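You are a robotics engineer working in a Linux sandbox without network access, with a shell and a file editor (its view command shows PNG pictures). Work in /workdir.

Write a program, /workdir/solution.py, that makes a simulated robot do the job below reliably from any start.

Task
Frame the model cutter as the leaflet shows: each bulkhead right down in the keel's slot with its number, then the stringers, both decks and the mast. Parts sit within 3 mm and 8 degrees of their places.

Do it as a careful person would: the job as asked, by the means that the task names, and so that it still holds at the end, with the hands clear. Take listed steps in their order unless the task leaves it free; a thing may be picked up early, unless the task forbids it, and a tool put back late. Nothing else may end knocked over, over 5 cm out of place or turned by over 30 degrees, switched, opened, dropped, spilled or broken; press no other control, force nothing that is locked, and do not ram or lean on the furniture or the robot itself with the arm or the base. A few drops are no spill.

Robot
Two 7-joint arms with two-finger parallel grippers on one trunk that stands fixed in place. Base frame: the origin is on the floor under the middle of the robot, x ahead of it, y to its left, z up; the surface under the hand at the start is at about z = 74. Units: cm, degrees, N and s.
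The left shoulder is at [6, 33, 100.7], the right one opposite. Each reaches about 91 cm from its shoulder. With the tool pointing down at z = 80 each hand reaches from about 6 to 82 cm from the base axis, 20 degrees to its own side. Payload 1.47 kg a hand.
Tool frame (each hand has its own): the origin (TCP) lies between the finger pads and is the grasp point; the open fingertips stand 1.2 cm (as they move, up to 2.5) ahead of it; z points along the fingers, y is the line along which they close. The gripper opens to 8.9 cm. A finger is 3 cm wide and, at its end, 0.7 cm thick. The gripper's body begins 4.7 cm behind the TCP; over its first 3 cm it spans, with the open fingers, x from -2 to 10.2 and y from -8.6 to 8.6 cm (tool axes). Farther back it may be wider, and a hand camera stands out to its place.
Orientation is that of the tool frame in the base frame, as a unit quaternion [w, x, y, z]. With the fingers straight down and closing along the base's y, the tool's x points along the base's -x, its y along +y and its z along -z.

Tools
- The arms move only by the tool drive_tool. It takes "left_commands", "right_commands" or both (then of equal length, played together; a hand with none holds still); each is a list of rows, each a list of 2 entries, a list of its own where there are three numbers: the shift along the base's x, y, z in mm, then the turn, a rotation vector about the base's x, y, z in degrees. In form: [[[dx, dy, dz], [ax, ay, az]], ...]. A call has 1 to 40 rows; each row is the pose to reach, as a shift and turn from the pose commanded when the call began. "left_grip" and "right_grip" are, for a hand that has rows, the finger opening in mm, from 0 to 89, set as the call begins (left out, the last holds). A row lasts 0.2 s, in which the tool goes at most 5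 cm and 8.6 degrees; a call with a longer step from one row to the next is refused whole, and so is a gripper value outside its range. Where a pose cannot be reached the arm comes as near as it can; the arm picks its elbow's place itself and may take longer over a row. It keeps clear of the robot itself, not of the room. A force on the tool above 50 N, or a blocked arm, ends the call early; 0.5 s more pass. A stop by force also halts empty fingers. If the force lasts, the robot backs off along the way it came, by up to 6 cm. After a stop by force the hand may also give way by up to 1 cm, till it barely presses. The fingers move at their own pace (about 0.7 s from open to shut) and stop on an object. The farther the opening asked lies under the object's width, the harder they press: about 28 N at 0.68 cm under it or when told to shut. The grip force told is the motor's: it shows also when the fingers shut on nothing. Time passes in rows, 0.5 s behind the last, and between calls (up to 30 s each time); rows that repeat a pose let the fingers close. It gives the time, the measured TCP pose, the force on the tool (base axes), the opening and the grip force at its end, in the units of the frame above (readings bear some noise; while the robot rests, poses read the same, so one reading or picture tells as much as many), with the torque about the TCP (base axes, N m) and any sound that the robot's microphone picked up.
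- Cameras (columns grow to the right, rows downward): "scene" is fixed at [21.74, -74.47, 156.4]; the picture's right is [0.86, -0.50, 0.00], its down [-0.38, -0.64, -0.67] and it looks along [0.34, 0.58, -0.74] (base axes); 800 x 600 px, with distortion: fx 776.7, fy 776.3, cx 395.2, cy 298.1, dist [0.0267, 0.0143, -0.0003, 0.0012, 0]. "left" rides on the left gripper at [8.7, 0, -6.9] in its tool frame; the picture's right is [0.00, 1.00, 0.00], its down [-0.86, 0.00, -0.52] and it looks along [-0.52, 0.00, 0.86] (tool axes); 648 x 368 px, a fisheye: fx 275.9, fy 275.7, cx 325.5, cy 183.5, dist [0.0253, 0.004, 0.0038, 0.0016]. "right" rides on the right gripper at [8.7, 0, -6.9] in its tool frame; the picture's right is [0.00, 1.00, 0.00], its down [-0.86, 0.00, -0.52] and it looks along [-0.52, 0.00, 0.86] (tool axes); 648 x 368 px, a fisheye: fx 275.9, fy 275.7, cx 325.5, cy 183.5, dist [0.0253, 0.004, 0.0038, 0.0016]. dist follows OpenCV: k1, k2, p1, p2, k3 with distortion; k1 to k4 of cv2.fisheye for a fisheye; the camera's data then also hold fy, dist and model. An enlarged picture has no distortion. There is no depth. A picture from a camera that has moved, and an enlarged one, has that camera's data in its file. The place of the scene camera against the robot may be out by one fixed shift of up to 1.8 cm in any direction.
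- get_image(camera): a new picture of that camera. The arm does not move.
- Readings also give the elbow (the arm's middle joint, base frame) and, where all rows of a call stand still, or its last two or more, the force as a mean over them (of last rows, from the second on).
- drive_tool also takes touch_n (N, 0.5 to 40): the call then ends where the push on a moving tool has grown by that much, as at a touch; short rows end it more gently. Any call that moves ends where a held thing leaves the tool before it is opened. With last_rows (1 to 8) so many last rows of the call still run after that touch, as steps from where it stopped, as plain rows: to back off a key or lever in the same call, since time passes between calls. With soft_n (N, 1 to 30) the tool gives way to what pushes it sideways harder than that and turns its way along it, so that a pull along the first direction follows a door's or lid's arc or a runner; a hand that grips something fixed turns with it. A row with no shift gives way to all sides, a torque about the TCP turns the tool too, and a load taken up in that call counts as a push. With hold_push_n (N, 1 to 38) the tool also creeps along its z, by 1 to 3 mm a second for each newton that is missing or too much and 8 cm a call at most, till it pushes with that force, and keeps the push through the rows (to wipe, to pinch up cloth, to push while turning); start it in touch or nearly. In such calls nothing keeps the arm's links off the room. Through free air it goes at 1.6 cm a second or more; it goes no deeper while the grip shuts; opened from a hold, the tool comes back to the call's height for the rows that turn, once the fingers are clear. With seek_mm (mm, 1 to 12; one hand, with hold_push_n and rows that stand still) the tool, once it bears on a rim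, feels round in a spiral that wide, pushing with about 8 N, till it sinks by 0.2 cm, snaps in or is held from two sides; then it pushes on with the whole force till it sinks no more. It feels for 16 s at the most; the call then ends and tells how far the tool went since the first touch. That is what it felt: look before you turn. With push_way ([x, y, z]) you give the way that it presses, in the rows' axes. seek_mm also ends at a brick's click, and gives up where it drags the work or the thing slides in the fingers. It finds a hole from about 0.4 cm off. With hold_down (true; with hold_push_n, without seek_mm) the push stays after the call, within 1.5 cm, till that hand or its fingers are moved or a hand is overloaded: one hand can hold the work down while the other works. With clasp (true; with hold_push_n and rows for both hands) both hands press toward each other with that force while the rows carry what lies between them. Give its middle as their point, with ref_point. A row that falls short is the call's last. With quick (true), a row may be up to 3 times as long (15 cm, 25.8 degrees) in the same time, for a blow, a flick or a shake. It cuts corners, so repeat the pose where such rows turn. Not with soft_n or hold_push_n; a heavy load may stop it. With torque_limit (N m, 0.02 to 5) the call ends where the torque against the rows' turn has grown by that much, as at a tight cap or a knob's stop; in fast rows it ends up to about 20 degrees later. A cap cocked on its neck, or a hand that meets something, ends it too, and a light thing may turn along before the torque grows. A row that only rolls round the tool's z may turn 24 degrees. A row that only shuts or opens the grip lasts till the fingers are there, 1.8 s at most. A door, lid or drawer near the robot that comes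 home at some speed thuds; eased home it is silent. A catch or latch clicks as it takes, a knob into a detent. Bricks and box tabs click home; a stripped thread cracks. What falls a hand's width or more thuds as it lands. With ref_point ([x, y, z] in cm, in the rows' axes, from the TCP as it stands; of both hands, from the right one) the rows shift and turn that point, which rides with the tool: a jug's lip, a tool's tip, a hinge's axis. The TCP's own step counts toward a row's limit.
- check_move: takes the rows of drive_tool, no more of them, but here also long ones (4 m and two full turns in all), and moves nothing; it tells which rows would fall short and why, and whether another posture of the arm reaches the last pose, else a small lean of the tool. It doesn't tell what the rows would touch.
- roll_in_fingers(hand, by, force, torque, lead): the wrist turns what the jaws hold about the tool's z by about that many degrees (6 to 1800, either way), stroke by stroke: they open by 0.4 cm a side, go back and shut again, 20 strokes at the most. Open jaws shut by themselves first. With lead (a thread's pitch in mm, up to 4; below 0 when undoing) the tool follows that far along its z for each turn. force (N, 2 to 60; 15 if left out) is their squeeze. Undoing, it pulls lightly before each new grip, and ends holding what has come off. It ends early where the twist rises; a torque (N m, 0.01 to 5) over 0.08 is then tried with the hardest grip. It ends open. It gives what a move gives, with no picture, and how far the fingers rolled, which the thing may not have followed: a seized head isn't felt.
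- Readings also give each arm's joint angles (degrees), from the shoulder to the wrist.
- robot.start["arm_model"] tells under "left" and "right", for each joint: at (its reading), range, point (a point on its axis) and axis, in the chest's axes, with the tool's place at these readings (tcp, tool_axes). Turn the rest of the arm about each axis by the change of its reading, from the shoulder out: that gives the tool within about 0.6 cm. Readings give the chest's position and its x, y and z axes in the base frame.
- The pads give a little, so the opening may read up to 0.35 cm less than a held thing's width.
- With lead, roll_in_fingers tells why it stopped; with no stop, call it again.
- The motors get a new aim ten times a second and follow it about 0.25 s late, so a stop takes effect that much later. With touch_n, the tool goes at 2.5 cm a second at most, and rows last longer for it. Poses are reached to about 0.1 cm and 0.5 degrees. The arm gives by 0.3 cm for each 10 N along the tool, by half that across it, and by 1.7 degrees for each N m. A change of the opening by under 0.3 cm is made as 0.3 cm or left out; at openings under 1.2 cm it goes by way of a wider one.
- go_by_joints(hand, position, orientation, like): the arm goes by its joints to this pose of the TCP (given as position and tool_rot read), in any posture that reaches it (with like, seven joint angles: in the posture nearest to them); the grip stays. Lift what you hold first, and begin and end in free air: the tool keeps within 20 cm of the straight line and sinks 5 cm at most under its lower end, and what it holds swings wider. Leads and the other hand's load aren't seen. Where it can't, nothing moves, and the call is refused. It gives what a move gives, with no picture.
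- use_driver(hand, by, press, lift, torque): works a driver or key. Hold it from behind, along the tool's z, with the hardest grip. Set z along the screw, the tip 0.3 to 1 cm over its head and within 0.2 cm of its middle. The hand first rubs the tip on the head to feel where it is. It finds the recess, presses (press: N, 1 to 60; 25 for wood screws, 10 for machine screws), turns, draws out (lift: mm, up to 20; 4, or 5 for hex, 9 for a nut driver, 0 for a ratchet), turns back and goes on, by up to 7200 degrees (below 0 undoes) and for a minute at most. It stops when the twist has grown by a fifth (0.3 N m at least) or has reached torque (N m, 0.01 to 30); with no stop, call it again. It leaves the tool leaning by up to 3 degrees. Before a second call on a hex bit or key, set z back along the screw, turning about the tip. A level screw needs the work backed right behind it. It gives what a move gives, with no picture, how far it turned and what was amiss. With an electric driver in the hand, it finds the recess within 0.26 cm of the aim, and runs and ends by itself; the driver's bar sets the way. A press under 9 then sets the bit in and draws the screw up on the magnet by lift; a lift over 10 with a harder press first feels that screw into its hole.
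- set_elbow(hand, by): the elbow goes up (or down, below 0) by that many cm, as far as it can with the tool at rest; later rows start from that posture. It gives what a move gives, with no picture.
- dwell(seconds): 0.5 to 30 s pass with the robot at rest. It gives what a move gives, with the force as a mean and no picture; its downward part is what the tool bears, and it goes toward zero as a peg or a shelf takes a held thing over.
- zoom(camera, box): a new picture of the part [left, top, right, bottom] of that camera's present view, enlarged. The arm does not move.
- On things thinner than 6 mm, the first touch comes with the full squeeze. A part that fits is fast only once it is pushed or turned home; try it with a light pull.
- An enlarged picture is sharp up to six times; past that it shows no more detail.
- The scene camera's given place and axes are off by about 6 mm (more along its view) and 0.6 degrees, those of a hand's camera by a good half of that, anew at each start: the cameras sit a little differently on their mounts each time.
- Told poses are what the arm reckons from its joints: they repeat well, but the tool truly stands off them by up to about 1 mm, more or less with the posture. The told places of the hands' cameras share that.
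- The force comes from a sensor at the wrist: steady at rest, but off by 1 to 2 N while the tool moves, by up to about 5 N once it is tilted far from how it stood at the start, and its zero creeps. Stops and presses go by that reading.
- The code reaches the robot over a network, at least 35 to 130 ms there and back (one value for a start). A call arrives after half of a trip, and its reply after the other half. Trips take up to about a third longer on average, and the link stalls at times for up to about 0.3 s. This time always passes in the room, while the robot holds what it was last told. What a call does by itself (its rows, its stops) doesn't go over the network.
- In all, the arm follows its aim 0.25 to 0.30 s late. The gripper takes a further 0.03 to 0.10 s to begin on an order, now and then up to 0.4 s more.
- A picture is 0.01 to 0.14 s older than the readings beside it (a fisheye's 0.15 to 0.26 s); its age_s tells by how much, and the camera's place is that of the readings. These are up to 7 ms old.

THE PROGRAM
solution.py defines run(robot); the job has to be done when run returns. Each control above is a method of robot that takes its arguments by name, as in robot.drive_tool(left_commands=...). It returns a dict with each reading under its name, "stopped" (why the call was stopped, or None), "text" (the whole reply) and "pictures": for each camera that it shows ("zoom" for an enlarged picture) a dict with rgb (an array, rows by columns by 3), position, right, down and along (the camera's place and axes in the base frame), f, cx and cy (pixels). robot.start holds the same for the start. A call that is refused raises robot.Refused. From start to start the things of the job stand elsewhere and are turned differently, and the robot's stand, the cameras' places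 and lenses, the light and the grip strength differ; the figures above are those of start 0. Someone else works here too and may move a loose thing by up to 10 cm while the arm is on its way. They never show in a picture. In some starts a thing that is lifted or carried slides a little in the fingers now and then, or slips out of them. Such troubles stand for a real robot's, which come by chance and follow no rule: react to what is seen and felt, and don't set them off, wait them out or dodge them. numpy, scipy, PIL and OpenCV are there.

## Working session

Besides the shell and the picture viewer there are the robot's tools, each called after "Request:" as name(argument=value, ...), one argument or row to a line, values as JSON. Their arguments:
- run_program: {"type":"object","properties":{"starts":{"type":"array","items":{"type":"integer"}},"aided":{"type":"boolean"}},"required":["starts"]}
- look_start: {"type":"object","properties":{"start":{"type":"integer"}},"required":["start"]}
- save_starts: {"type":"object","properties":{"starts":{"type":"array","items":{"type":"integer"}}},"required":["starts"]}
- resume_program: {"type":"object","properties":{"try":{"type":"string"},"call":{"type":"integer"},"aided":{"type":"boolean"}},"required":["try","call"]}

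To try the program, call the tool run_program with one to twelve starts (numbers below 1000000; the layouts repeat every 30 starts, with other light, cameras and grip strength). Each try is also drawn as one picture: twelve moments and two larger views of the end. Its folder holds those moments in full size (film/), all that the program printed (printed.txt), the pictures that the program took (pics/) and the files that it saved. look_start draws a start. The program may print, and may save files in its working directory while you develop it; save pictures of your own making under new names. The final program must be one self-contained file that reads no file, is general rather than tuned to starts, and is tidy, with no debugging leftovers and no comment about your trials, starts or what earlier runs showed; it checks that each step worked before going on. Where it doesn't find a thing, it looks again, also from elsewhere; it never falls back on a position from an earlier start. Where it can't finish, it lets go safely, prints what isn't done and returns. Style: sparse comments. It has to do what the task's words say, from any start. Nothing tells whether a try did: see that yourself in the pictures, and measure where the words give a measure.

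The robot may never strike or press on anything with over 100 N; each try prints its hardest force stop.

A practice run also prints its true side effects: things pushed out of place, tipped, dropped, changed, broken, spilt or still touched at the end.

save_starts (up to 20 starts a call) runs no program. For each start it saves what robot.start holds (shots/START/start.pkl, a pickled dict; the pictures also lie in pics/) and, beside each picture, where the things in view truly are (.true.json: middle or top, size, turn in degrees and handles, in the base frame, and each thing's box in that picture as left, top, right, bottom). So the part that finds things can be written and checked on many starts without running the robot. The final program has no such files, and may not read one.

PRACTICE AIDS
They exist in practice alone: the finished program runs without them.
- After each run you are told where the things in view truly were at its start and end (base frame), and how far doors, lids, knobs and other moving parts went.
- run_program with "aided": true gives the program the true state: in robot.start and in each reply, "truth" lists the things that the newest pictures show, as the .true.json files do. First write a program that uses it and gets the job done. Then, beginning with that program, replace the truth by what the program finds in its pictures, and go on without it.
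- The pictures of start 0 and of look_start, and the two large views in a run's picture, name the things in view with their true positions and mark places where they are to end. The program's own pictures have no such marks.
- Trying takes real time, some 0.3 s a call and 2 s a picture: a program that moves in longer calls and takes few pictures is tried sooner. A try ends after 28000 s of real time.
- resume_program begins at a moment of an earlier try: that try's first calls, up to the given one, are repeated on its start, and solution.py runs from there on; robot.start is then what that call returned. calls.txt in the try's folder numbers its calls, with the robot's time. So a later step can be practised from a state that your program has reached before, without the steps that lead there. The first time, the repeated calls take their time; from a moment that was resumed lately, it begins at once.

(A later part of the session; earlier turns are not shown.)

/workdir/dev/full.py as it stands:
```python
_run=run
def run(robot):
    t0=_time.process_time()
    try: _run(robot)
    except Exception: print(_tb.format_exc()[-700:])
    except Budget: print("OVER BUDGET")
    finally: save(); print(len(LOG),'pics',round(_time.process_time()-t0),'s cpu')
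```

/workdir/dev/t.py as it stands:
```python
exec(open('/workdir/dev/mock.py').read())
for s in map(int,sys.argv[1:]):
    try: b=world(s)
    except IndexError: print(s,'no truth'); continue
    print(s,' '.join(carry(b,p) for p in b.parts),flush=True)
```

```bash
cd /workdir; cut -c1-260 runs/030_start37/notes.txt; cat runs/030_start37/printed.txt
```

```text
[-1 639] PUSH bulkhead 8 G0.9 (18 15) 0 [47.93 -25.99 76.7 123.95 112.56 15.82] [47.73 -28.08 76.7 123.95 112.56 15.82]
[-1 664]   pushed None 2.10 0.03 [0.3 0.3 -0.3]
[2 686]   stand keel 0.97 [-0.06 0.03 0.03 0.05 -0.03 0.03]
[2 686]   stand rack 0.94 [-0.03 0 0.04 0 0.04 0.02]
[2 686]   identify bulkhead 8 2 0.61 [46.8 -30.73 75.94 4.26 -97.28 -109.24]
[2 686]   identify bulkhead 8 38 0.87 [46.8 -30.68 75.89 2.81 -99.64 -109.2]
[5 716]   stand keel 0.91 [0.03 -0.03 -0.04 -0.05 -0 0.06]
[5 716]   stand rack 0.91 [0.04 -0.03 -0 0 -0.02 0.04]
[5 716]   identify mast 2 0.97 [44.01 -40.07 74.86 0.04 -0 -90.98]
[5 716] UNBLOCK mast
[6 722] locate mast 0.92 [-0.01 0.02 -0 0.01 0 0]
[6 730] grasp False 0.80 0.80 [0.01 0.01 -0.1 0.17 -0 0.13] [0.4 0.2 -0.2]
[6 752] PICK bulkhead 8 right 3.38 6.62 [0.66 1.34 -2.61 91.07 -27.41 -3.98] 4.18
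[7 765] locate bulkhead 8 0.89 [-0.01 0.01 -0.01 -0.03 -0.02 0.03]
[7 774] grasp False 6.62 6.75 [-0.04 -0.01 -0.06 -0.19 0.17 0.03] [0.4 0.5 0.1]
[7 777] PASS bulkhead 8 0.00 0.50 [-3.15 0 -1.86 142.8 0 109.58] [41.28 4.32 97.6 79.49 -49.88 -105.29]
[8 785] held bulkhead 8 0.96 [0 -0.07 -0.03 0.49 0.47 -0.42]
[9 792] locate bulkhead 8 0.89 [0.02 -0.08 0.09 -0.26 0.04 0.11]
[9 800] grasp False 0.50 0.49 [-0.02 0.03 -0.08 -0.27 -0.16 0.09] [-0.2 0.5 -0.7]
[9 804] PASS bulkhead 8 1.56 0.50 [2.6 0 -0.84 180 -0 -0] [43.9 2.5 93.36 27.13 23.51 -86.7]
[9 810] detour the robot refused a move: it found no way there; nothing moved
[10 822] held bulkhead 8 0.92 [-0.01 -0.02 -0.09 0.03 -0.17 -0.01]
[11 827] locate bulkhead 8 0.88 [0.01 0.1 0 0.01 0.03 -0.06]
[11 836] grasp False 0.50 0.53 [-0.05 0.01 -0.11 0.01 -0.16 -0.1] [0.3 0.2 -0.2]
[12 851] held bulkhead 8 0.66 [-0.02 0.01 -0.06 0.02 0.69 -0.1]
[12 851]   keel 0.95 [0.04 0.01 0 -0 0.02 -0.08] 480
[14 859] measure bulkhead 8 0.94 0.94 [-0.13 -0.13 0.03 -0.01 -0.04 0.34] (0.94 69) (0.86 256) [0.02 -0.01 0.03 0.36 2.42 0.05]
[15 870] held bulkhead 8 0.91 [-0 -0 -0.01 0.02 0 -0.11]
[15 870]   keel 0.95 [0 0.01 0.02 0.01 -0.01 0] 491
[16 873] held bulkhead 8 0.97 [0 0 -0.01 -0.01 0.01 -0.07]
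[16 873]   keel 0.95 [-0.02 -0.01 0.01 0.01 -0.02 0.03] 256
[16 884]   push [0 0] 0.00 [0.03 0.01 0.01 -0.24 0.32 0.04] [-0.1 0.6 0.2] True
[17 889] SEATED bulkhead 8 0.87 [0.02 -0.02 -0 -0.05 -0.08 0.09]
[18 896] SEATED bulkhead 8 0.89 [0.01 -0.02 0.01 -0 -0.04 0.09]
19 pics 40 s cpu
```

View /workdir/runs/030_start37/film.png

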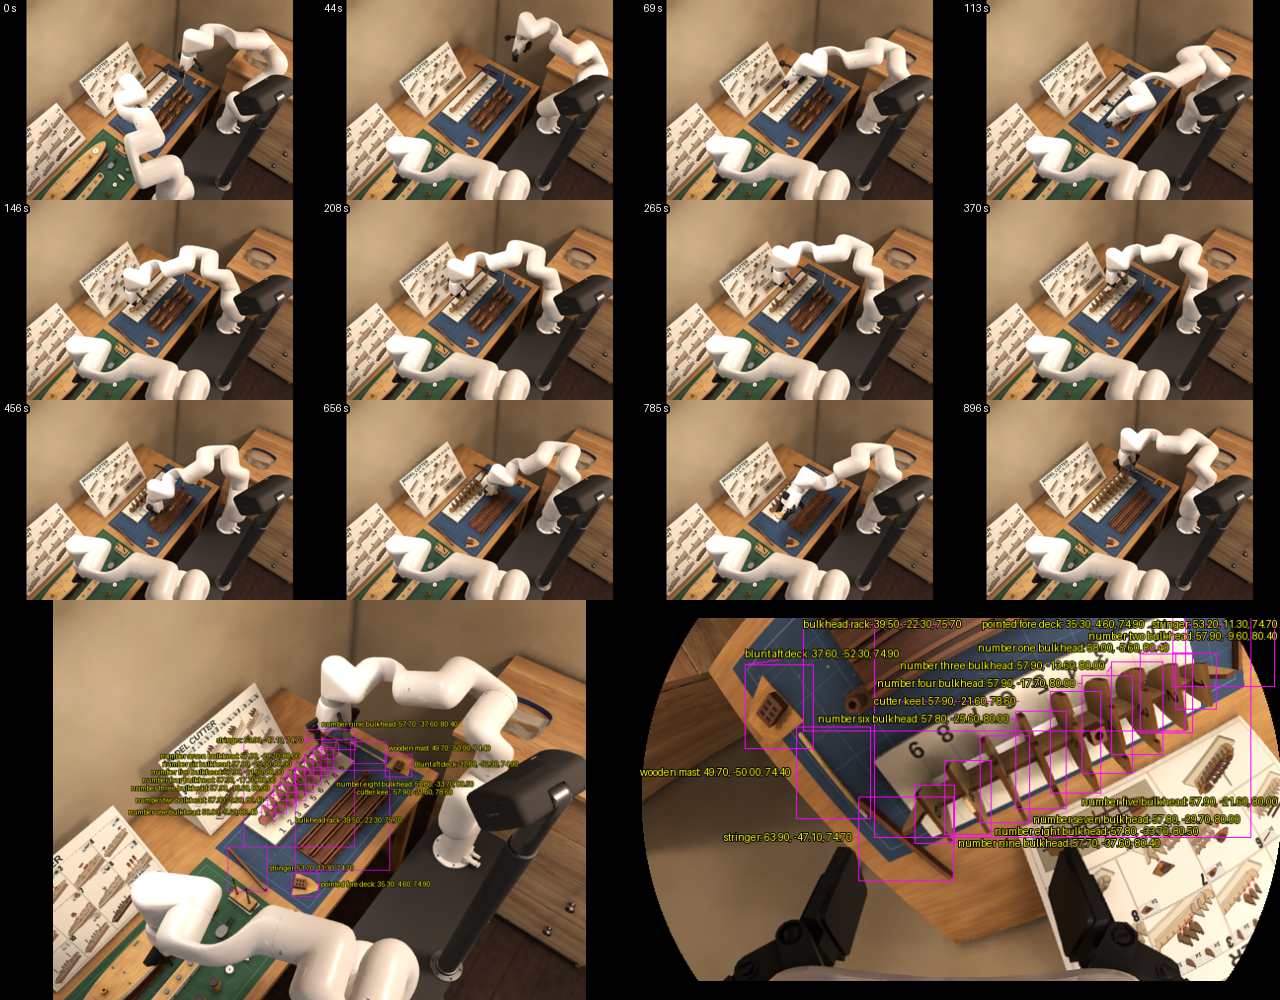

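```bash
cd /workdir; cp -r src old/src8; (timeout 560 python dev/t.py $(seq 0 14) > dev/o0.txt 2>&1 &) ; timeout 560 python dev/t.py $(seq 15 29) > dev/o1.txt 2>&1; sleep 5; cat dev/o0.txt dev/o1.txt | cut -c1-220
```

```text
0 r0.0/0 r0.0/0 r0.0/0 r1.5/0 r1.5/0 r0.0/0 r0.0/0 r0.0/0 r0.5/0 r0.7/0 r2.0/0 r0.0/0 r0.0/0 r0.0/0
1 r0.0/0 r0.0/0 r0.0/0 r1.5/0 r1.5/0 r0.0/0 r0.0/0 r0.0/0 r0.5/0 l2.0/0 r0.7/0 r0.0/0 r0.0/0 r0.0/0
2 r0.0/0 r0.0/0 r0.0/0 r1.5/0 r1.5/0 r0.0/0 r0.0/0 r0.0/15 r0.5/0 l0.7/0 r0.7/0 r0.0/0 r0.0/0 r0.0/0
3 r0.0/0 r0.0/0 r0.0/0 r1.5/0 r1.5/0 r0.0/0 r0.0/0 r0.0/0 r0.5/0 r2.4/12 r0.7/0 r0.0/0 r0.0/0 r0.0/0
4 r0.0/0 r0.0/0 r0.0/0 r1.5/0 r1.5/0 r0.0/0 r0.0/0 r0.0/0 r0.5/0 l0.7/0 r0.7/0 r0.0/0 r0.0/0 r0.0/0
5 r0.0/0 r0.0/0 r0.0/0 r1.5/0 r1.5/0 r0.0/0 r0.0/0 r0.0/0 r0.5/0 l0.7/0 r2.0/0 r0.0/0 r0.0/0 r0.0/0
6 r0.0/0 r0.0/0 r0.0/0 r1.5/0 r1.5/0 r0.0/0 r0.0/0 r0.0/0 r0.5/0 r0.7/0 r0.7/0 r0.0/0 r0.0/0 r0.0/0
7 r0.0/0 r0.0/0 r0.0/0 r1.5/0 r1.6/0 r0.0/0 r0.0/0 r0.0/0 r0.5/0 r0.7/0 r0.7/0 r0.0/0 r0.0/0 r0.0/0
8 r0.0/0 r0.0/0 r0.0/0 r1.5/0 r1.5/0 r0.0/0 r0.0/0 r0.0/15 r0.5/0 r0.7/0 r0.7/0 l0.0/0 r0.0/0 r0.0/0
9 r0.0/0 r0.0/0 r0.0/0 r1.5/0 r1.5/0 r0.0/0 r0.0/0 r0.0/0 r0.5/0 r0.7/0 r0.7/0 r0.0/0 r0.0/0 r0.0/0
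10 r0.0/0 r0.0/0 r0.0/0 r1.5/0 r1.5/0 r0.0/0 r0.0/0 r0.0/0 r0.5/0 l0.7/0 r0.7/0 l0.0/0 r0.0/0 r0.0/0
11 r0.0/0 r0.0/0 r0.0/0 r1.5/0 r1.5/0 r0.0/0 r0.0/0 r0.0/0 r0.5/0 r0.7/0 r2.0/0 r0.0/0 r0.0/0 r0.0/0
12 r0.0/0 r0.0/0 r0.0/0 r1.5/0 r1.5/0 r0.0/0 r0.0/0 r0.0/0 r0.5/0 r2.0/0 r0.7/0 l0.0/0 r0.0/0 r0.0/0
13 r0.0/0 r0.0/0 r0.0/0 r1.5/0 r1.5/0 r0.0/0 r0.0/0 r0.0/0 r0.5/0 l0.7/0 r0.7/0 r0.0/0 r0.0/0 r0.0/0
14 l0.0/0 l0.0/0 r0.0/0 r1.5/0 r1.5/0 r0.0/0 r0.0/0 r0.0/0 r0.5/0 l1.1/12 r2.0/0 l0.0/0 r0.0/0 r0.4/12
15 r0.0/0 r0.0/0 r0.0/0 r1.5/0 r1.5/0 r0.0/0 r0.0/0 r0.0/0 r0.5/0 l0.7/0 r0.7/0 r0.0/0 r0.0/0 r0.0/0
16 r0.0/0 r0.0/0 r0.0/0 r1.5/0 r1.5/0 r0.0/0 r0.0/0 r1.0/15 r0.5/0 r0.7/0 r0.7/0 r0.0/0 r0.9/12 r0.0/0
17 r0.0/0 r0.0/0 r0.0/0 r1.5/0 r1.5/0 r0.0/0 r0.0/0 r0.0/0 r0.5/0 l2.0/0 r0.7/0 l0.0/0 r0.0/0 r0.0/0
18 l0.0/0 r0.0/15 r0.0/0 r1.5/0 r1.5/0 r0.0/0 r0.0/0 r0.0/0 r0.5/0 r2.0/0 r0.7/0 l0.4/12 r0.0/0 r0.4/12
19 r0.0/0 r0.0/0 r0.0/0 r1.5/0 r1.5/0 r0.0/0 r0.0/0 r0.0/0 r0.5/0 r0.7/0 r0.7/0 r0.0/0 r0.0/0 r0.0/0
20 r0.0/0 r0.0/0 r0.0/0 r1.5/0 r1.5/0 r0.0/0 r0.0/0 r0.0/0 r0.5/0 l2.0/0 r0.7/0 r0.0/0 r0.0/0 r0.0/0
21 r0.0/0 r0.0/0 r0.0/0 r1.5/0 r1.5/0 r0.0/0 r0.0/0 r1.0/15 r0.5/0 r0.7/0 r0.7/0 r0.0/0 r0.4/12 r0.0/0
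22 r0.0/0 r0.0/0 r0.0/0 r1.5/0 r1.5/0 r0.0/0 r0.0/0 r0.0/0 r0.5/0 l3.8/24 r0.7/0 r0.0/0 r0.0/0 r0.0/0
23 r0.0/0 r0.0/0 r0.0/0 r1.5/0 r1.5/0 r0.0/0 r0.0/0 r0.0/15 r0.5/0 l0.7/0 r0.7/0 r0.0/0 r0.0/0 r0.0/0
24 l0.0/0 r0.0/0 r0.0/0 r1.5/0 r1.5/0 r0.0/0 r0.0/0 r0.0/0 r0.5/0 l2.0/0 r0.7/0 r0.0/0 r0.0/0 r0.0/0
25 r0.0/0 r0.0/0 r0.0/0 r1.5/0 r1.5/0 r0.0/0 r0.0/0 r0.0/0 r0.5/0 l0.7/0 r0.7/0 r0.0/0 r0.0/0 r0.0/0
26 r0.0/0 r0.0/0 r0.0/0 r1.5/0 r1.5/0 r0.0/0 r0.0/0 r0.0/0 r0.5/0 r0.7/0 r0.7/0 r0.0/0 r0.4/12 r0.0/0
27 r0.0/0 r0.0/0 r0.0/0 r1.5/0 r1.5/0 r0.0/0 r0.0/0 r0.0/0 r0.5/0 l0.7/0 r0.7/0 l0.0/0 r0.0/0 r0.0/0
28 r0.0/0 r0.0/0 r0.0/0 r1.5/0 r1.5/0 r0.0/0 r0.0/0 r0.0/0 r0.5/0 l0.7/0 r0.7/0 l0.0/0 r0.0/0 r0.0/0
29 r0.0/0 r0.0/0 r0.0/0 r1.5/0 r1.5/0 r0.0/0 r0.0/0 r0.0/0 r0.5/0 r0.7/0 r0.7/0 r0.0/0 r0.0/0 r0.0/0
```

```bash
cd /workdir; cat src/*.py dev/rec.py dev/full.py > solution.py; python -c "import ast;ast.parse(open('solution.py').read())"
```

```text
(no output)
```

Request:
run_program(
  starts=[33,38,44,48,54,82,61,64,67,106,30,39],
)

```text
start 33: the program ran to its end; ended at 885 s after 431 calls; force stops 0; side effects: none; picture: runs/031_start33/film.png
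truly, at the start (base frame, cm): cutter keel middle [63.9, -22.2, 78.6], turned -90.0 degrees; number one bulkhead middle [38.2, -19.5, 77.6], turned -79.0 degrees; number two bulkhead middle [47.6, -17.5, 78.1], turned -79.0 degrees; number three bulkhead middle [40.5, -6.9, 78.0], turned -79.0 degrees; number four bulkhead middle [45.2, -30.1, 78.0], turned -79.0 degrees; number five bulkhead middle [49.9, -29.1, 78.0], turned -79.0 degrees; number six bulkhead middle [35.8, -7.9, 78.0], turned -79.0 degrees; number seven bulkhead middle [45.2, -6.0, 77.9], turned -79.0 degrees; number eight bulkhead middle [40.5, -31.0, 78.1], turned -79.0 degrees; number nine bulkhead middle [42.9, -18.5, 77.5], turned -79.0 degrees; stringer middle [73.2, 6.6, 74.7], turned 164.0 degrees; stringer middle [55.9, -49.4, 74.7], turned -161.0 degrees; pointed fore deck middle [49.4, 7.4, 74.9], turned 111.0 degrees; blunt aft deck middle [40.5, -46.1, 74.9], turned 176.0 degrees; wooden mast middle [51.4, -36.2, 82.3], turned 101.0 degrees; bulkhead rack middle [43.2, -19.9, 75.7], turned -79.0 degrees
truly, at the end (base frame, cm): cutter keel middle [63.9, -22.2, 78.6], turned -90.0 degrees; number one bulkhead middle [63.9, -6.2, 80.4], turned 180.0 degrees; number two bulkhead middle [63.9, -10.2, 80.4], turned 180.0 degrees; number three bulkhead middle [63.9, -14.2, 80.0], turned 180.0 degrees; number four bulkhead middle [63.9, -18.2, 80.0], turned 0.0 degrees; number five bulkhead middle [63.9, -22.2, 80.0], turned 180.0 degrees; number six bulkhead middle [63.9, -26.2, 80.0], turned 0.0 degrees; number seven bulkhead middle [63.9, -30.2, 80.0], turned 0.0 degrees; number eight bulkhead middle [63.9, -34.2, 80.5], turned 180.0 degrees; number nine bulkhead middle [63.9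, -38.2, 80.4], turned 0.0 degrees; stringer middle [66.7, -22.1, 83.2], turned 90.0 degrees; stringer middle [61.1, -22.2, 83.2], turned 90.0 degrees; pointed fore deck middle [63.9, -7.3, 84.1], turned -90.0 degrees; blunt aft deck middle [63.9, -36.9, 84.1], turned -90.0 degrees; wooden mast middle [63.9, -20.2, 88.5], turned 179.0 degrees; funnel middle [41.3, 42.7, 76.7], turned 90.0 degrees
the cutter is framed
95 pics 67 s cpu

start 38: the program ran to its end; ended at 1130 s after 574 calls; force stops 0; side effects: none; picture: runs/031_start38/film.png
truly, at the start (base frame, cm): cutter keel middle [50.7, -16.5, 78.6], turned -86.0 degrees; number one bulkhead middle [26.9, -13.2, 77.6], turned -85.0 degrees; number two bulkhead middle [36.4, -12.3, 78.1], turned -85.0 degrees; number three bulkhead middle [30.6, -1.0, 78.0], turned -85.0 degrees; number four bulkhead middle [32.7, -24.5, 78.0], turned -85.0 degrees; number five bulkhead middle [37.5, -24.1, 78.0], turned -85.0 degrees; number six bulkhead middle [25.8, -1.4, 78.0], turned -85.0 degrees; number seven bulkhead middle [35.4, -0.6, 77.9], turned -85.0 degrees; number eight bulkhead middle [27.9, -24.9, 78.1], turned -85.0 degrees; number nine bulkhead middle [31.6, -12.7, 77.5], turned -85.0 degrees; stringer middle [52.4, 15.5, 74.7], turned 167.0 degrees; stringer middle [33.4, -47.7, 74.7], turned 178.0 degrees; pointed fore deck middle [34.8, 13.4, 74.9], turned -29.0 degrees; blunt aft deck middle [35.2, -40.8, 74.9], turned -89.0 degrees; wooden mast middle [38.1, -31.2, 82.3], turned 95.0 degrees; mast middle [44.2, 24.8, 80.5], turned -90.0 degrees
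truly, at the end (base frame, cm): cutter keel middle [50.7, -16.5, 78.6], turned -86.0 degrees; number one bulkhead middle [49.7, -0.6, 80.4], turned -176.0 degrees; number two bulkhead middle [50.0, -4.6, 80.4], turned -177.0 degrees; number three bulkhead middle [50.2, -8.6, 80.0], turned -177.0 degrees; number four bulkhead middle [50.5, -12.6, 80.0], turned 4.0 degrees; number five bulkhead middle [50.7, -16.6, 80.0], turned 4.0 degrees; number six bulkhead middle [50.9, -20.5, 80.0], turned 4.0 degrees; number seven bulkhead middle [51.2, -24.5, 80.0], turned 4.0 degrees; number eight bulkhead middle [51.4, -28.5, 80.5], turned -176.0 degrees; number nine bulkhead middle [51.7, -32.5, 80.4], turned 4.0 degrees; stringer middle [47.9, -16.7, 83.2], turned 93.0 degrees; stringer middle [53.5, -16.4, 83.2], turned -87.0 degrees; pointed fore deck middle [49.8, -1.6, 84.1], turned -86.0 degrees; blunt aft deck middle [51.6, -31.2, 84.1], turned -87.0 degrees; wooden mast middle [50.6, -14.5, 88.5], turned 176.0 degrees; funnel middle [31.3, 47.7, 76.7], turned 90.0 degrees
the right arm did not get to its goal
the cutter is framed
135 pics 104 s cpu

start 44: the program ran to its end; ended at 888 s after 432 calls; force stops 0; side effects: none; picture: runs/031_start44/film.png
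truly, at the start (base frame, cm): cutter keel middle [69.3, -9.2, 78.6], turned -87.0 degrees; number one bulkhead middle [46.4, -9.6, 77.6], turned -88.0 degrees; number two bulkhead middle [56.0, -9.2, 78.1], turned -88.0 degrees; number three bulkhead middle [50.7, 2.4, 78.0], turned -88.0 degrees; number four bulkhead middle [51.7, -21.2, 78.0], turned -88.0 degrees; number five bulkhead middle [56.5, -21.0, 78.0], turned -88.0 degrees; number six bulkhead middle [45.9, 2.2, 78.0], turned -88.0 degrees; number seven bulkhead middle [55.5, 2.6, 77.9], turned -88.0 degrees; number eight bulkhead middle [46.9, -21.4, 78.1], turned -88.0 degrees; number nine bulkhead middle [51.2, -9.4, 77.5], turned -88.0 degrees; stringer middle [65.1, 19.9, 74.7], turned 27.0 degrees; stringer middle [77.0, -35.2, 74.7], turned -178.0 degrees; pointed fore deck middle [43.7, 16.8, 74.9], turned 61.0 degrees; blunt aft deck middle [42.2, -40.0, 74.9], turned -105.0 degrees; wooden mast middle [56.8, -28.2, 82.3], turned 92.0 degrees; mast middle [54.4, 29.8, 80.5], turned -90.0 degrees
truly, at the end (base frame, cm): cutter keel middle [69.3, -9.3, 78.6], turned -87.0 degrees; number one bulkhead middle [68.5, 6.7, 80.4], turned -177.0 degrees; number two bulkhead middle [68.7, 2.7, 80.4], turned -177.0 degrees; number three bulkhead middle [68.9, -1.2, 80.0], turned -177.0 degrees; number four bulkhead middle [69.1, -5.3, 80.0], turned 3.0 degrees; number five bulkhead middle [69.3, -9.3, 80.0], turned 3.0 degrees; number six bulkhead middle [69.5, -13.3, 80.0], turned -177.0 degrees; number seven bulkhead middle [69.8, -17.2, 80.0], turned 3.0 degrees; number eight bulkhead middle [70.0, -21.2, 80.5], turned -177.0 degrees; number nine bulkhead middle [70.2, -25.2, 80.4], turned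 2.0 degrees; stringer middle [72.1, -9.1, 83.2], turned 93.0 degrees; stringer middle [66.6, -9.4, 83.2], turned -87.0 degrees; pointed fore deck middle [68.6, 5.6, 84.1], turned -87.0 degrees; blunt aft deck middle [70.1, -23.9, 84.1], turned -87.0 degrees; wooden mast middle [69.2, -7.2, 88.5], turned 93.0 degrees; safety goggles middle [20.0, -65.0, 98.7], turned -180.0 degrees
the cutter is framed
89 pics 70 s cpu

start 48: the program ran to its end; ended at 1012 s after 494 calls; force stops 0; side effects: none; picture: runs/031_start48/film.png
truly, at the start (base frame, cm): cutter keel middle [70.0, -10.8, 78.6], turned -89.0 degrees; number one bulkhead middle [44.9, -9.1, 77.6], turned -95.0 degrees; number two bulkhead middle [54.4, -10.0, 78.1], turned -95.0 degrees; number three bulkhead middle [50.7, 2.2, 78.0], turned -95.0 degrees; number four bulkhead middle [48.6, -21.3, 78.0], turned -95.0 degrees; number five bulkhead middle [53.4, -21.7, 78.0], turned -95.0 degrees; number six bulkhead middle [45.9, 2.6, 78.0], turned -95.0 degrees; number seven bulkhead middle [55.5, 1.8, 77.9], turned -95.0 degrees; number eight bulkhead middle [43.8, -20.9, 78.1], turned -95.0 degrees; number nine bulkhead middle [49.6, -9.5, 77.5], turned -95.0 degrees; stringer middle [60.0, 17.8, 74.7], turned 160.0 degrees; stringer middle [61.2, -39.2, 74.7], turned -27.0 degrees; pointed fore deck middle [43.8, 15.2, 74.9], turned -118.0 degrees; blunt aft deck middle [43.8, -36.2, 74.9], turned -89.0 degrees; wooden mast middle [52.7, -28.9, 82.3], turned 85.0 degrees; mast middle [54.4, 29.8, 80.5], turned -90.0 degrees
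truly, at the end (base frame, cm): cutter keel middle [70.0, -10.8, 78.6], turned -89.0 degrees; number one bulkhead middle [69.6, 5.1, 80.4], turned -179.0 degrees; number two bulkhead middle [69.7, 1.1, 80.4], turned -179.0 degrees; number three bulkhead middle [69.8, -2.9, 80.0], turned -179.0 degrees; number four bulkhead middle [69.9, -6.8, 80.0], turned 1.0 degrees; number five bulkhead middle [70.0, -10.9, 80.0], turned 1.0 degrees; number six bulkhead middle [70.1, -14.8, 80.0], turned -179.0 degrees; number seven bulkhead middle [70.2, -18.8, 80.0], turned 1.0 degrees; number eight bulkhead middle [70.3, -22.8, 80.5], turned -180.0 degrees; number nine bulkhead middle [70.4, -26.8, 80.4], turned 1.0 degrees; stringer middle [67.3, -10.9, 83.2], turned -89.0 degrees; stringer middle [72.9, -10.8, 83.2], turned -89.0 degrees; pointed fore deck middle [69.7, 4.0, 84.1], turned -89.0 degrees; blunt aft deck middle [70.4, -25.5, 84.1], turned -89.0 degrees; wooden mast middle [70.0, -8.8, 88.5], turned 91.0 degrees; safety goggles middle [20.0, -65.0, 98.7], turned -180.0 degrees
the cutter is framed
105 pics 80 s cpu

start 54: the program ran to its end; ended at 1942 s after 1081 calls; force stops 0; side effects: none; picture: runs/031_start54/film.png
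truly, at the start (base frame, cm): cutter keel middle [66.6, -12.2, 78.6], turned -90.0 degrees; number one bulkhead middle [44.7, -9.8, 77.6], turned -97.0 degrees; number two bulkhead middle [54.2, -11.0, 78.1], turned -97.0 degrees; number three bulkhead middle [50.9, 1.3, 78.0], turned -97.0 degrees; number four bulkhead middle [48.0, -22.1, 78.0], turned -97.0 degrees; number five bulkhead middle [52.7, -22.7, 78.0], turned -97.0 degrees; number six bulkhead middle [46.1, 1.9, 78.0], turned -97.0 degrees; number seven bulkhead middle [55.7, 0.7, 77.9], turned -97.0 degrees; number eight bulkhead middle [43.2, -21.5, 78.1], turned -97.0 degrees; number nine bulkhead middle [49.4, -10.4, 77.5], turned -97.0 degrees; stringer middle [74.6, 19.6, 74.7], turned -48.0 degrees; stringer middle [74.9, -39.2, 74.7], turned 16.0 degrees; pointed fore deck middle [46.8, 20.3, 74.9], turned 26.0 degrees; blunt aft deck middle [45.9, -38.7, 74.9], turned 28.0 degrees; wooden mast middle [51.8, -29.8, 82.3], turned 83.0 degrees; mast middle [54.4, 29.8, 80.5], turned -90.0 degrees
truly, at the end (base frame, cm): cutter keel middle [66.6, -12.2, 78.6], turned -90.0 degrees; number one bulkhead middle [66.5, 3.8, 80.4], turned -180.0 degrees; number two bulkhead middle [66.5, -0.2, 80.4], turned -179.0 degrees; number three bulkhead middle [66.5, -4.2, 80.0], turned -180.0 degrees; number four bulkhead middle [66.6, -8.2, 80.0], turned 1.0 degrees; number five bulkhead middle [66.6, -12.2, 80.0], turned 1.0 degrees; number six bulkhead middle [66.7, -16.2, 80.0], turned -179.0 degrees; number seven bulkhead middle [66.7, -20.2, 80.1], turned 1.0 degrees; number eight bulkhead middle [66.7, -24.2, 80.5], turned -180.0 degrees; number nine bulkhead middle [66.7, -28.2, 80.5],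 turned -2.0 degrees; stringer middle [63.8, -12.0, 83.2], turned -89.0 degrees; stringer middle [69.5, -14.2, 83.2], turned -89.0 degrees; pointed fore deck middle [66.4, 2.7, 84.1], turned -89.0 degrees; blunt aft deck middle [66.7, -27.0, 84.3], turned -90.0 degrees; wooden mast middle [51.7, -29.8, 82.3], turned 83.0 degrees; bulkhead rack middle [49.2, -11.8, 75.7], turned -97.0 degrees
OVER BUDGET
261 pics 193 s cpu

start 82: the program ran to its end; ended at 1623 s after 827 calls; force stops 0; side effects: none; picture: runs/031_start82/film.png
truly, at the start (base frame, cm): cutter keel middle [66.3, -21.4, 78.6], turned -86.0 degrees; number one bulkhead middle [42.9, -16.4, 77.6], turned -94.0 degrees; number two bulkhead middle [52.5, -17.1, 78.1], turned -94.0 degrees; number three bulkhead middle [48.5, -5.0, 78.0], turned -94.0 degrees; number four bulkhead middle [46.8, -28.5, 78.0], turned -94.0 degrees; number five bulkhead middle [51.6, -28.9, 78.0], turned -94.0 degrees; number six bulkhead middle [43.7, -4.6, 78.0], turned -94.0 degrees; number seven bulkhead middle [53.3, -5.3, 77.9], turned -94.0 degrees; number eight bulkhead middle [42.0, -28.2, 78.1], turned -94.0 degrees; number nine bulkhead middle [47.7, -16.7, 77.5], turned -94.0 degrees; stringer middle [71.1, 12.8, 74.7], turned 136.0 degrees; stringer middle [68.9, -48.4, 74.7], turned 173.0 degrees; pointed fore deck middle [52.2, 8.7, 74.9], turned -42.0 degrees; blunt aft deck middle [39.6, -44.7, 74.9], turned -161.0 degrees; wooden mast middle [51.1, -36.0, 82.3], turned 86.0 degrees; mast middle [54.4, 19.8, 80.5], turned -90.0 degrees
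truly, at the end (base frame, cm): cutter keel middle [66.3, -21.4, 78.6], turned -86.0 degrees; number one bulkhead middle [65.1, -5.5, 80.4], turned -176.0 degrees; number two bulkhead middle [65.3, -9.4, 80.4], turned -176.0 degrees; number three bulkhead middle [65.7, -13.4, 80.0], turned -176.0 degrees; number four bulkhead middle [66.0, -17.4, 80.0], turned -176.0 degrees; number five bulkhead middle [66.3, -21.4, 80.0], turned -176.0 degrees; number six bulkhead middle [66.6, -25.4, 80.0], turned 4.0 degrees; number seven bulkhead middle [66.9, -29.4, 80.1], turned 4.0 degrees; number eight bulkhead middle [67.2, -33.4, 80.5], turned -176.0 degrees; number nine bulkhead middle [67.5, -37.4, 80.4], turned 4.0 degrees; stringer middle [71.1, 12.8, 74.7], turned 136.0 degrees; stringer middle [63.5, -21.5, 83.2], turned 94.0 degrees; pointed fore deck middle [52.2, 8.7, 74.9], turned -42.0 degrees; blunt aft deck middle [39.6, -44.7, 74.9], turned -161.0 degrees; wooden mast middle [51.0, -36.0, 82.3], turned 86.0 degrees; funnel middle [46.3, 42.7, 76.7], turned 90.0 degrees
the first stringer was not as it had been
the first stringer was not as it had been
the first stringer was not as it had been
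the left arm did not get to its goal
the left arm did not get to its goal
the left arm did not get to its goal
the left arm did not get to its goal
the left arm did not get to its goal
the left arm did not get to its goal
giving up: a part cannot be fitted
not done: first stringer, fore deck, aft deck, mast
170 pics 143 s cpu

start 61: the program ran to its end; ended at 2683 s after 1115 calls; force stops 0; side effects: none; picture: runs/031_start61/film.png
truly, at the start (base frame, cm): cutter keel middle [62.5, -15.5, 78.6], turned -95.0 degrees; number one bulkhead middle [40.0, -15.7, 77.6], turned -90.0 degrees; number two bulkhead middle [49.6, -15.7, 78.1], turned -90.0 degrees; number three bulkhead middle [44.8, -3.9, 78.0], turned -90.0 degrees; number four bulkhead middle [44.8, -27.5, 78.0], turned -90.0 degrees; number five bulkhead middle [49.6, -27.5, 78.0], turned -90.0 degrees; number six bulkhead middle [40.0, -3.9, 78.0], turned -90.0 degrees; number seven bulkhead middle [49.6, -3.9, 77.9], turned -90.0 degrees; number eight bulkhead middle [40.0, -27.5, 78.1], turned -90.0 degrees; number nine bulkhead middle [44.8, -15.7, 77.5], turned -90.0 degrees; stringer middle [70.4, 17.5, 74.7], turned 175.0 degrees; stringer middle [64.4, -46.2, 74.7], turned -16.0 degrees; pointed fore deck middle [38.6, 10.2, 74.9], turned 36.0 degrees; blunt aft deck middle [39.4, -42.8, 74.9], turned -6.0 degrees; wooden mast middle [49.6, -34.7, 82.3], turned 90.0 degrees; mast middle [49.4, 24.8, 80.5], turned -90.0 degrees
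truly, at the end (base frame, cm): cutter keel middle [62.5, -15.5, 78.6], turned -95.0 degrees; number one bulkhead middle [64.0, 0.4, 80.4], turned -5.0 degrees; number two bulkhead middle [63.6, -3.6, 80.4], turned -5.0 degrees; number three bulkhead middle [63.2, -7.6, 80.0], turned 175.0 degrees; number four bulkhead middle [62.9, -11.5, 80.0], turned -5.0 degrees; number five bulkhead middle [62.5, -15.5, 80.0], turned -4.0 degrees; number six bulkhead middle [62.2, -19.5, 80.0], turned 175.0 degrees; number seven bulkhead middle [61.8, -23.5, 80.0], turned 175.0 degrees; number eight bulkhead middle [61.5, -27.5, 80.5], turned 175.0 degrees; number nine bulkhead middle [61.1, -31.5, 80.4], turned 175.0 degrees; stringer middle [59.7, -15.0, 83.2], turned 85.0 degrees; stringer middle [65.0, -20.1, 83.5], turned -95.0 degrees; pointed fore deck middle [63.9, -0.7, 84.1], turned -95.0 degrees; blunt aft deck middle [42.1, 22.1, 75.7], turned 0.0 degrees; wooden mast middle [49.5, -34.7, 82.3], turned 90.0 degrees; safety goggles middle [15.0, -70.0, 98.7], turned -180.0 degrees
OVER BUDGET
261 pics 809 s cpu

start 64: the program ran to its end; ended at 1116 s after 541 calls; force stops 1, the hardest at 50 N; side effects: none; picture: runs/031_start64/film.png
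truly, at the start (base frame, cm): cutter keel middle [57.0, -16.6, 78.6], turned -87.0 degrees; number one bulkhead middle [30.3, -15.2, 77.6], turned -87.0 degrees; number two bulkhead middle [39.9, -14.6, 78.1], turned -87.0 degrees; number three bulkhead middle [34.4, -3.1, 78.0], turned -87.0 degrees; number four bulkhead middle [35.8, -26.7, 78.0], turned -87.0 degrees; number five bulkhead middle [40.5, -26.4, 78.0], turned -87.0 degrees; number six bulkhead middle [29.6, -3.4, 78.0], turned -87.0 degrees; number seven bulkhead middle [39.2, -2.8, 77.9], turned -87.0 degrees; number eight bulkhead middle [31.0, -26.9, 78.1], turned -87.0 degrees; number nine bulkhead middle [35.1, -14.9, 77.5], turned -87.0 degrees; stringer middle [68.0, 9.5, 74.7], turned 12.0 degrees; stringer middle [62.5, -43.0, 74.7], turned -179.0 degrees; pointed fore deck middle [43.9, 13.6, 74.9], turned 89.0 degrees; blunt aft deck middle [36.2, -45.4, 74.9], turned 126.0 degrees; wooden mast middle [41.0, -33.6, 82.3], turned 93.0 degrees; mast middle [44.4, 24.8, 80.5], turned -90.0 degrees
truly, at the end (base frame, cm): cutter keel middle [57.0, -16.6, 78.6], turned -87.0 degrees; number one bulkhead middle [56.3, -0.6, 80.4], turned -177.0 degrees; number two bulkhead middle [56.5, -4.6, 80.4], turned -177.0 degrees; number three bulkhead middle [56.7, -8.6, 80.0], turned -177.0 degrees; number four bulkhead middle [56.9, -12.6, 80.0], turned 3.0 degrees; number five bulkhead middle [57.1, -16.6, 80.0], turned 3.0 degrees; number six bulkhead middle [57.2, -20.6, 80.0], turned 3.0 degrees; number seven bulkhead middle [57.4, -24.6, 80.0], turned 3.0 degrees; number eight bulkhead middle [57.6, -28.6, 80.5], turned -177.0 degrees; number nine bulkhead middle [57.8, -32.6, 80.4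], turned 3.0 degrees; stringer middle [59.9, -16.4, 83.2], turned -87.0 degrees; stringer middle [54.3, -16.7, 83.2], turned -87.0 degrees; pointed fore deck middle [56.4, -1.7, 84.1], turned -87.0 degrees; blunt aft deck middle [57.7, -31.3, 84.1], turned -87.0 degrees; wooden mast middle [56.9, -14.6, 88.5], turned -132.0 degrees; funnel middle [36.3, 47.7, 76.7], turned 90.0 degrees
the second stringer was not lifted: stopped in row 12 (right hand): the held thing left the tool; the commanded pose is now the measured one
the left arm did not get to its goal
the left arm did not get to its goal
the right arm did not get to its goal
the cutter is framed
117 pics 136 s cpu

start 67: the program ran to its end; ended at 919 s after 457 calls; force stops 0; side effects: none; picture: runs/031_start67/film.png
truly, at the start (base frame, cm): cutter keel middle [57.8, -21.6, 78.6], turned -90.0 degrees; number one bulkhead middle [34.8, -20.8, 77.6], turned -91.0 degrees; number two bulkhead middle [44.4, -21.0, 78.1], turned -91.0 degrees; number three bulkhead middle [39.9, -9.1, 78.0], turned -91.0 degrees; number four bulkhead middle [39.4, -32.7, 78.0], turned -91.0 degrees; number five bulkhead middle [44.2, -32.8, 78.0], turned -91.0 degrees; number six bulkhead middle [35.1, -9.0, 78.0], turned -91.0 degrees; number seven bulkhead middle [44.7, -9.2, 77.9], turned -91.0 degrees; number eight bulkhead middle [34.6, -32.6, 78.1], turned -91.0 degrees; number nine bulkhead middle [39.6, -20.9, 77.5], turned -91.0 degrees; stringer middle [53.2, 11.3, 74.7], turned 169.0 degrees; stringer middle [63.9, -47.1, 74.7], turned 9.0 degrees; pointed fore deck middle [35.3, 4.6, 74.9], turned 28.0 degrees; blunt aft deck middle [37.6, -52.3, 74.9], turned -82.0 degrees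; wooden mast middle [44.0, -40.0, 82.3], turned 89.0 degrees; bulkhead rack middle [39.6, -22.3, 75.7], turned -91.0 degrees
truly, at the end (base frame, cm): cutter keel middle [57.8, -21.6, 78.6], turned -90.0 degrees; number one bulkhead middle [58.0, -5.6, 80.4], turned 180.0 degrees; number two bulkhead middle [58.0, -9.6, 80.4], turned 179.0 degrees; number three bulkhead middle [57.9, -13.6, 80.0], turned 180.0 degrees; number four bulkhead middle [57.9, -17.7, 80.0], turned -1.0 degrees; number five bulkhead middle [57.9, -21.6, 80.0], turned 0.0 degrees; number six bulkhead middle [57.8, -25.7, 80.0], turned 0.0 degrees; number seven bulkhead middle [57.8, -29.7, 80.0], turned 0.0 degrees; number eight bulkhead middle [57.8, -33.7, 80.5], turned 180.0 degrees; number nine bulkhead middle [57.7, -37.6, 80.4], turned 0.0 degrees; stringer middle [60.7, -21.7, 83.2], turned 90.0 degrees; stringer middle [55.1, -21.6, 83.2], turned 90.0 degrees; pointed fore deck middle [58.0, -6.7, 84.1], turned -91.0 degrees; blunt aft deck middle [57.8, -36.4, 84.1], turned -91.0 degrees; wooden mast middle [57.8, -19.7, 88.5], turned 176.0 degrees; funnel middle [36.3, 42.7, 76.7], turned 90.0 degrees
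the cutter is framed
104 pics 81 s cpu

start 106: the program ran to its end; ended at 865 s after 428 calls; force stops 0; side effects: none; picture: runs/031_start106/film.png
truly, at the start (base frame, cm): cutter keel middle [51.6, -16.7, 78.6], turned -88.0 degrees; number one bulkhead middle [25.9, -14.5, 77.6], turned -92.0 degrees; number two bulkhead middle [35.5, -14.9, 78.1], turned -92.0 degrees; number three bulkhead middle [31.1, -2.9, 78.0], turned -92.0 degrees; number four bulkhead middle [30.3, -26.5, 78.0], turned -92.0 degrees; number five bulkhead middle [35.1, -26.7, 78.0], turned -92.0 degrees; number six bulkhead middle [26.3, -2.8, 78.0], turned -92.0 degrees; number seven bulkhead middle [35.8, -3.1, 77.9], turned -92.0 degrees; number eight bulkhead middle [25.5, -26.3, 78.1], turned -92.0 degrees; number nine bulkhead middle [30.7, -14.7, 77.5], turned -92.0 degrees; stringer middle [42.0, 17.0, 74.7], turned -11.0 degrees; stringer middle [49.4, -44.2, 74.7], turned 0.0 degrees; pointed fore deck middle [26.5, 12.4, 74.9], turned -174.0 degrees; blunt aft deck middle [27.0, -41.2, 74.9], turned -97.0 degrees; wooden mast middle [34.8, -33.8, 82.3], turned 88.0 degrees; mast middle [44.2, 24.8, 80.5], turned -90.0 degrees
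truly, at the end (base frame, cm): cutter keel middle [51.6, -16.7, 78.6], turned -88.0 degrees; number one bulkhead middle [51.0, -0.7, 80.4], turned -178.0 degrees; number two bulkhead middle [51.1, -4.7, 80.4], turned -178.0 degrees; number three bulkhead middle [51.3, -8.7, 80.0], turned -178.0 degrees; number four bulkhead middle [51.5, -12.7, 80.0], turned 2.0 degrees; number five bulkhead middle [51.6, -16.7, 80.0], turned 2.0 degrees; number six bulkhead middle [51.8, -20.7, 80.0], turned 2.0 degrees; number seven bulkhead middle [52.0, -24.7, 80.0], turned 2.0 degrees; number eight bulkhead middle [52.1, -28.7, 80.5], turned -178.0 degrees; number nine bulkhead middle [52.3, -32.7, 80.4], turned 3.0 degrees; stringer middle [54.5, -16.6, 83.2], turned 92.0 degrees; stringer middle [48.9, -16.8, 83.2], turned -88.0 degrees; pointed fore deck middle [51.0, -1.8, 84.1], turned -88.0 degrees; blunt aft deck middle [52.3, -31.4, 84.1], turned -88.0 degrees; wooden mast middle [51.5, -14.8, 88.5], turned -178.0 degrees; funnel middle [31.3, 47.7, 76.7], turned 90.0 degrees
the cutter is framed
93 pics 66 s cpu

start 30: the program ran to its end; ended at 932 s after 451 calls; force stops 0; side effects: none; picture: runs/031_start30/film.png
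truly, at the start (base frame, cm): cutter keel middle [56.5, -9.3, 78.6], turned -95.0 degrees; number one bulkhead middle [32.6, -10.3, 77.6], turned -97.0 degrees; number two bulkhead middle [42.1, -11.4, 78.1], turned -97.0 degrees; number three bulkhead middle [38.7, 0.9, 78.0], turned -97.0 degrees; number four bulkhead middle [36.0, -22.5, 78.0], turned -97.0 degrees; number five bulkhead middle [40.8, -23.1, 78.0], turned -97.0 degrees; number six bulkhead middle [34.0, 1.5, 78.0], turned -97.0 degrees; number seven bulkhead middle [43.5, 0.3, 77.9], turned -97.0 degrees; number eight bulkhead middle [31.2, -22.0, 78.1], turned -97.0 degrees; number nine bulkhead middle [37.4, -10.8, 77.5], turned -97.0 degrees; stringer middle [49.3, 19.6, 74.7], turned -17.0 degrees; stringer middle [73.3, -37.1, 74.7], turned -24.0 degrees; pointed fore deck middle [33.3, 14.0, 74.9], turned -19.0 degrees; blunt aft deck middle [42.2, -39.5, 74.9], turned -123.0 degrees; wooden mast middle [39.9, -30.2, 82.3], turned 83.0 degrees; mast middle [44.4, 29.8, 80.5], turned -90.0 degrees
truly, at the end (base frame, cm): cutter keel middle [56.5, -9.3, 78.6], turned -95.0 degrees; number one bulkhead middle [58.0, 6.6, 80.4], turned -5.0 degrees; number two bulkhead middle [57.6, 2.7, 80.4], turned -5.0 degrees; number three bulkhead middle [57.3, -1.3, 80.0], turned 175.0 degrees; number four bulkhead middle [56.9, -5.3, 80.0], turned -5.0 degrees; number five bulkhead middle [56.5, -9.3, 80.0], turned -5.0 degrees; number six bulkhead middle [56.1, -13.3, 80.0], turned 175.0 degrees; number seven bulkhead middle [55.8, -17.3, 80.0], turned 175.0 degrees; number eight bulkhead middle [55.4, -21.2, 80.5], turned -5.0 degrees; number nine bulkhead middle [55.0, -25.2, 80.4], turned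 -5.0 degrees; stringer middle [53.7, -9.1, 83.2], turned -95.0 degrees; stringer middle [59.3, -9.5, 83.2], turned 85.0 degrees; pointed fore deck middle [57.9, 5.6, 84.1], turned -95.0 degrees; blunt aft deck middle [55.1, -23.9, 84.1], turned -95.0 degrees; wooden mast middle [56.7, -7.3, 88.5], turned 177.0 degrees; funnel middle [36.3, 52.7, 76.7], turned 90.0 degrees
the cutter is framed
100 pics 72 s cpu

start 39: the program ran to its end; ended at 852 s after 426 calls; force stops 0; side effects: none; picture: runs/031_start39/film.png
truly, at the start (base frame, cm): cutter keel middle [57.6, -12.7, 78.6], turned -84.0 degrees; number one bulkhead middle [35.0, -10.7, 77.6], turned -90.0 degrees; number two bulkhead middle [44.6, -10.7, 78.1], turned -90.0 degrees; number three bulkhead middle [39.8, 1.1, 78.0], turned -90.0 degrees; number four bulkhead middle [39.8, -22.5, 78.0], turned -90.0 degrees; number five bulkhead middle [44.6, -22.5, 78.0], turned -90.0 degrees; number six bulkhead middle [35.0, 1.1, 78.0], turned -90.0 degrees; number seven bulkhead middle [44.6, 1.1, 77.9], turned -90.0 degrees; number eight bulkhead middle [35.0, -22.5, 78.1], turned -90.0 degrees; number nine bulkhead middle [39.8, -10.7, 77.5], turned -90.0 degrees; stringer middle [53.4, 18.3, 74.7], turned 16.0 degrees; stringer middle [54.0, -39.1, 74.7], turned -3.0 degrees; pointed fore deck middle [37.1, 14.9, 74.9], turned 107.0 degrees; blunt aft deck middle [36.7, -39.7, 74.9], turned -146.0 degrees; wooden mast middle [44.6, -29.7, 82.3], turned 90.0 degrees; mast middle [44.4, 29.8, 80.5], turned -90.0 degrees
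truly, at the end (base frame, cm): cutter keel middle [57.6, -12.7, 78.6], turned -84.0 degrees; number one bulkhead middle [55.9, 3.3, 80.4], turned -175.0 degrees; number two bulkhead middle [56.3, -0.7, 80.4], turned -174.0 degrees; number three bulkhead middle [56.7, -4.7, 80.0], turned -174.0 degrees; number four bulkhead middle [57.2, -8.7, 80.0], turned 6.0 degrees; number five bulkhead middle [57.6, -12.6, 80.0], turned 6.0 degrees; number six bulkhead middle [58.0, -16.6, 80.0], turned 6.0 degrees; number seven bulkhead middle [58.4, -20.6, 80.0], turned 6.0 degrees; number eight bulkhead middle [58.9, -24.6, 80.5], turned -174.0 degrees; number nine bulkhead middle [59.3, -28.5, 80.4], turned 6.0 degrees; stringer middle [54.8, -13.0, 83.2], turned -84.0 degrees; stringer middle [60.4, -12.3, 83.2], turned 96.0 degrees; pointed fore deck middle [56.0, 2.2, 84.1], turned -84.0 degrees; blunt aft deck middle [59.2, -27.3, 84.1], turned -84.0 degrees; wooden mast middle [57.3, -10.7, 88.5], turned -174.0 degrees; funnel middle [36.3, 52.7, 76.7], turned 90.0 degrees
the cutter is framed
93 pics 67 s cpu
```

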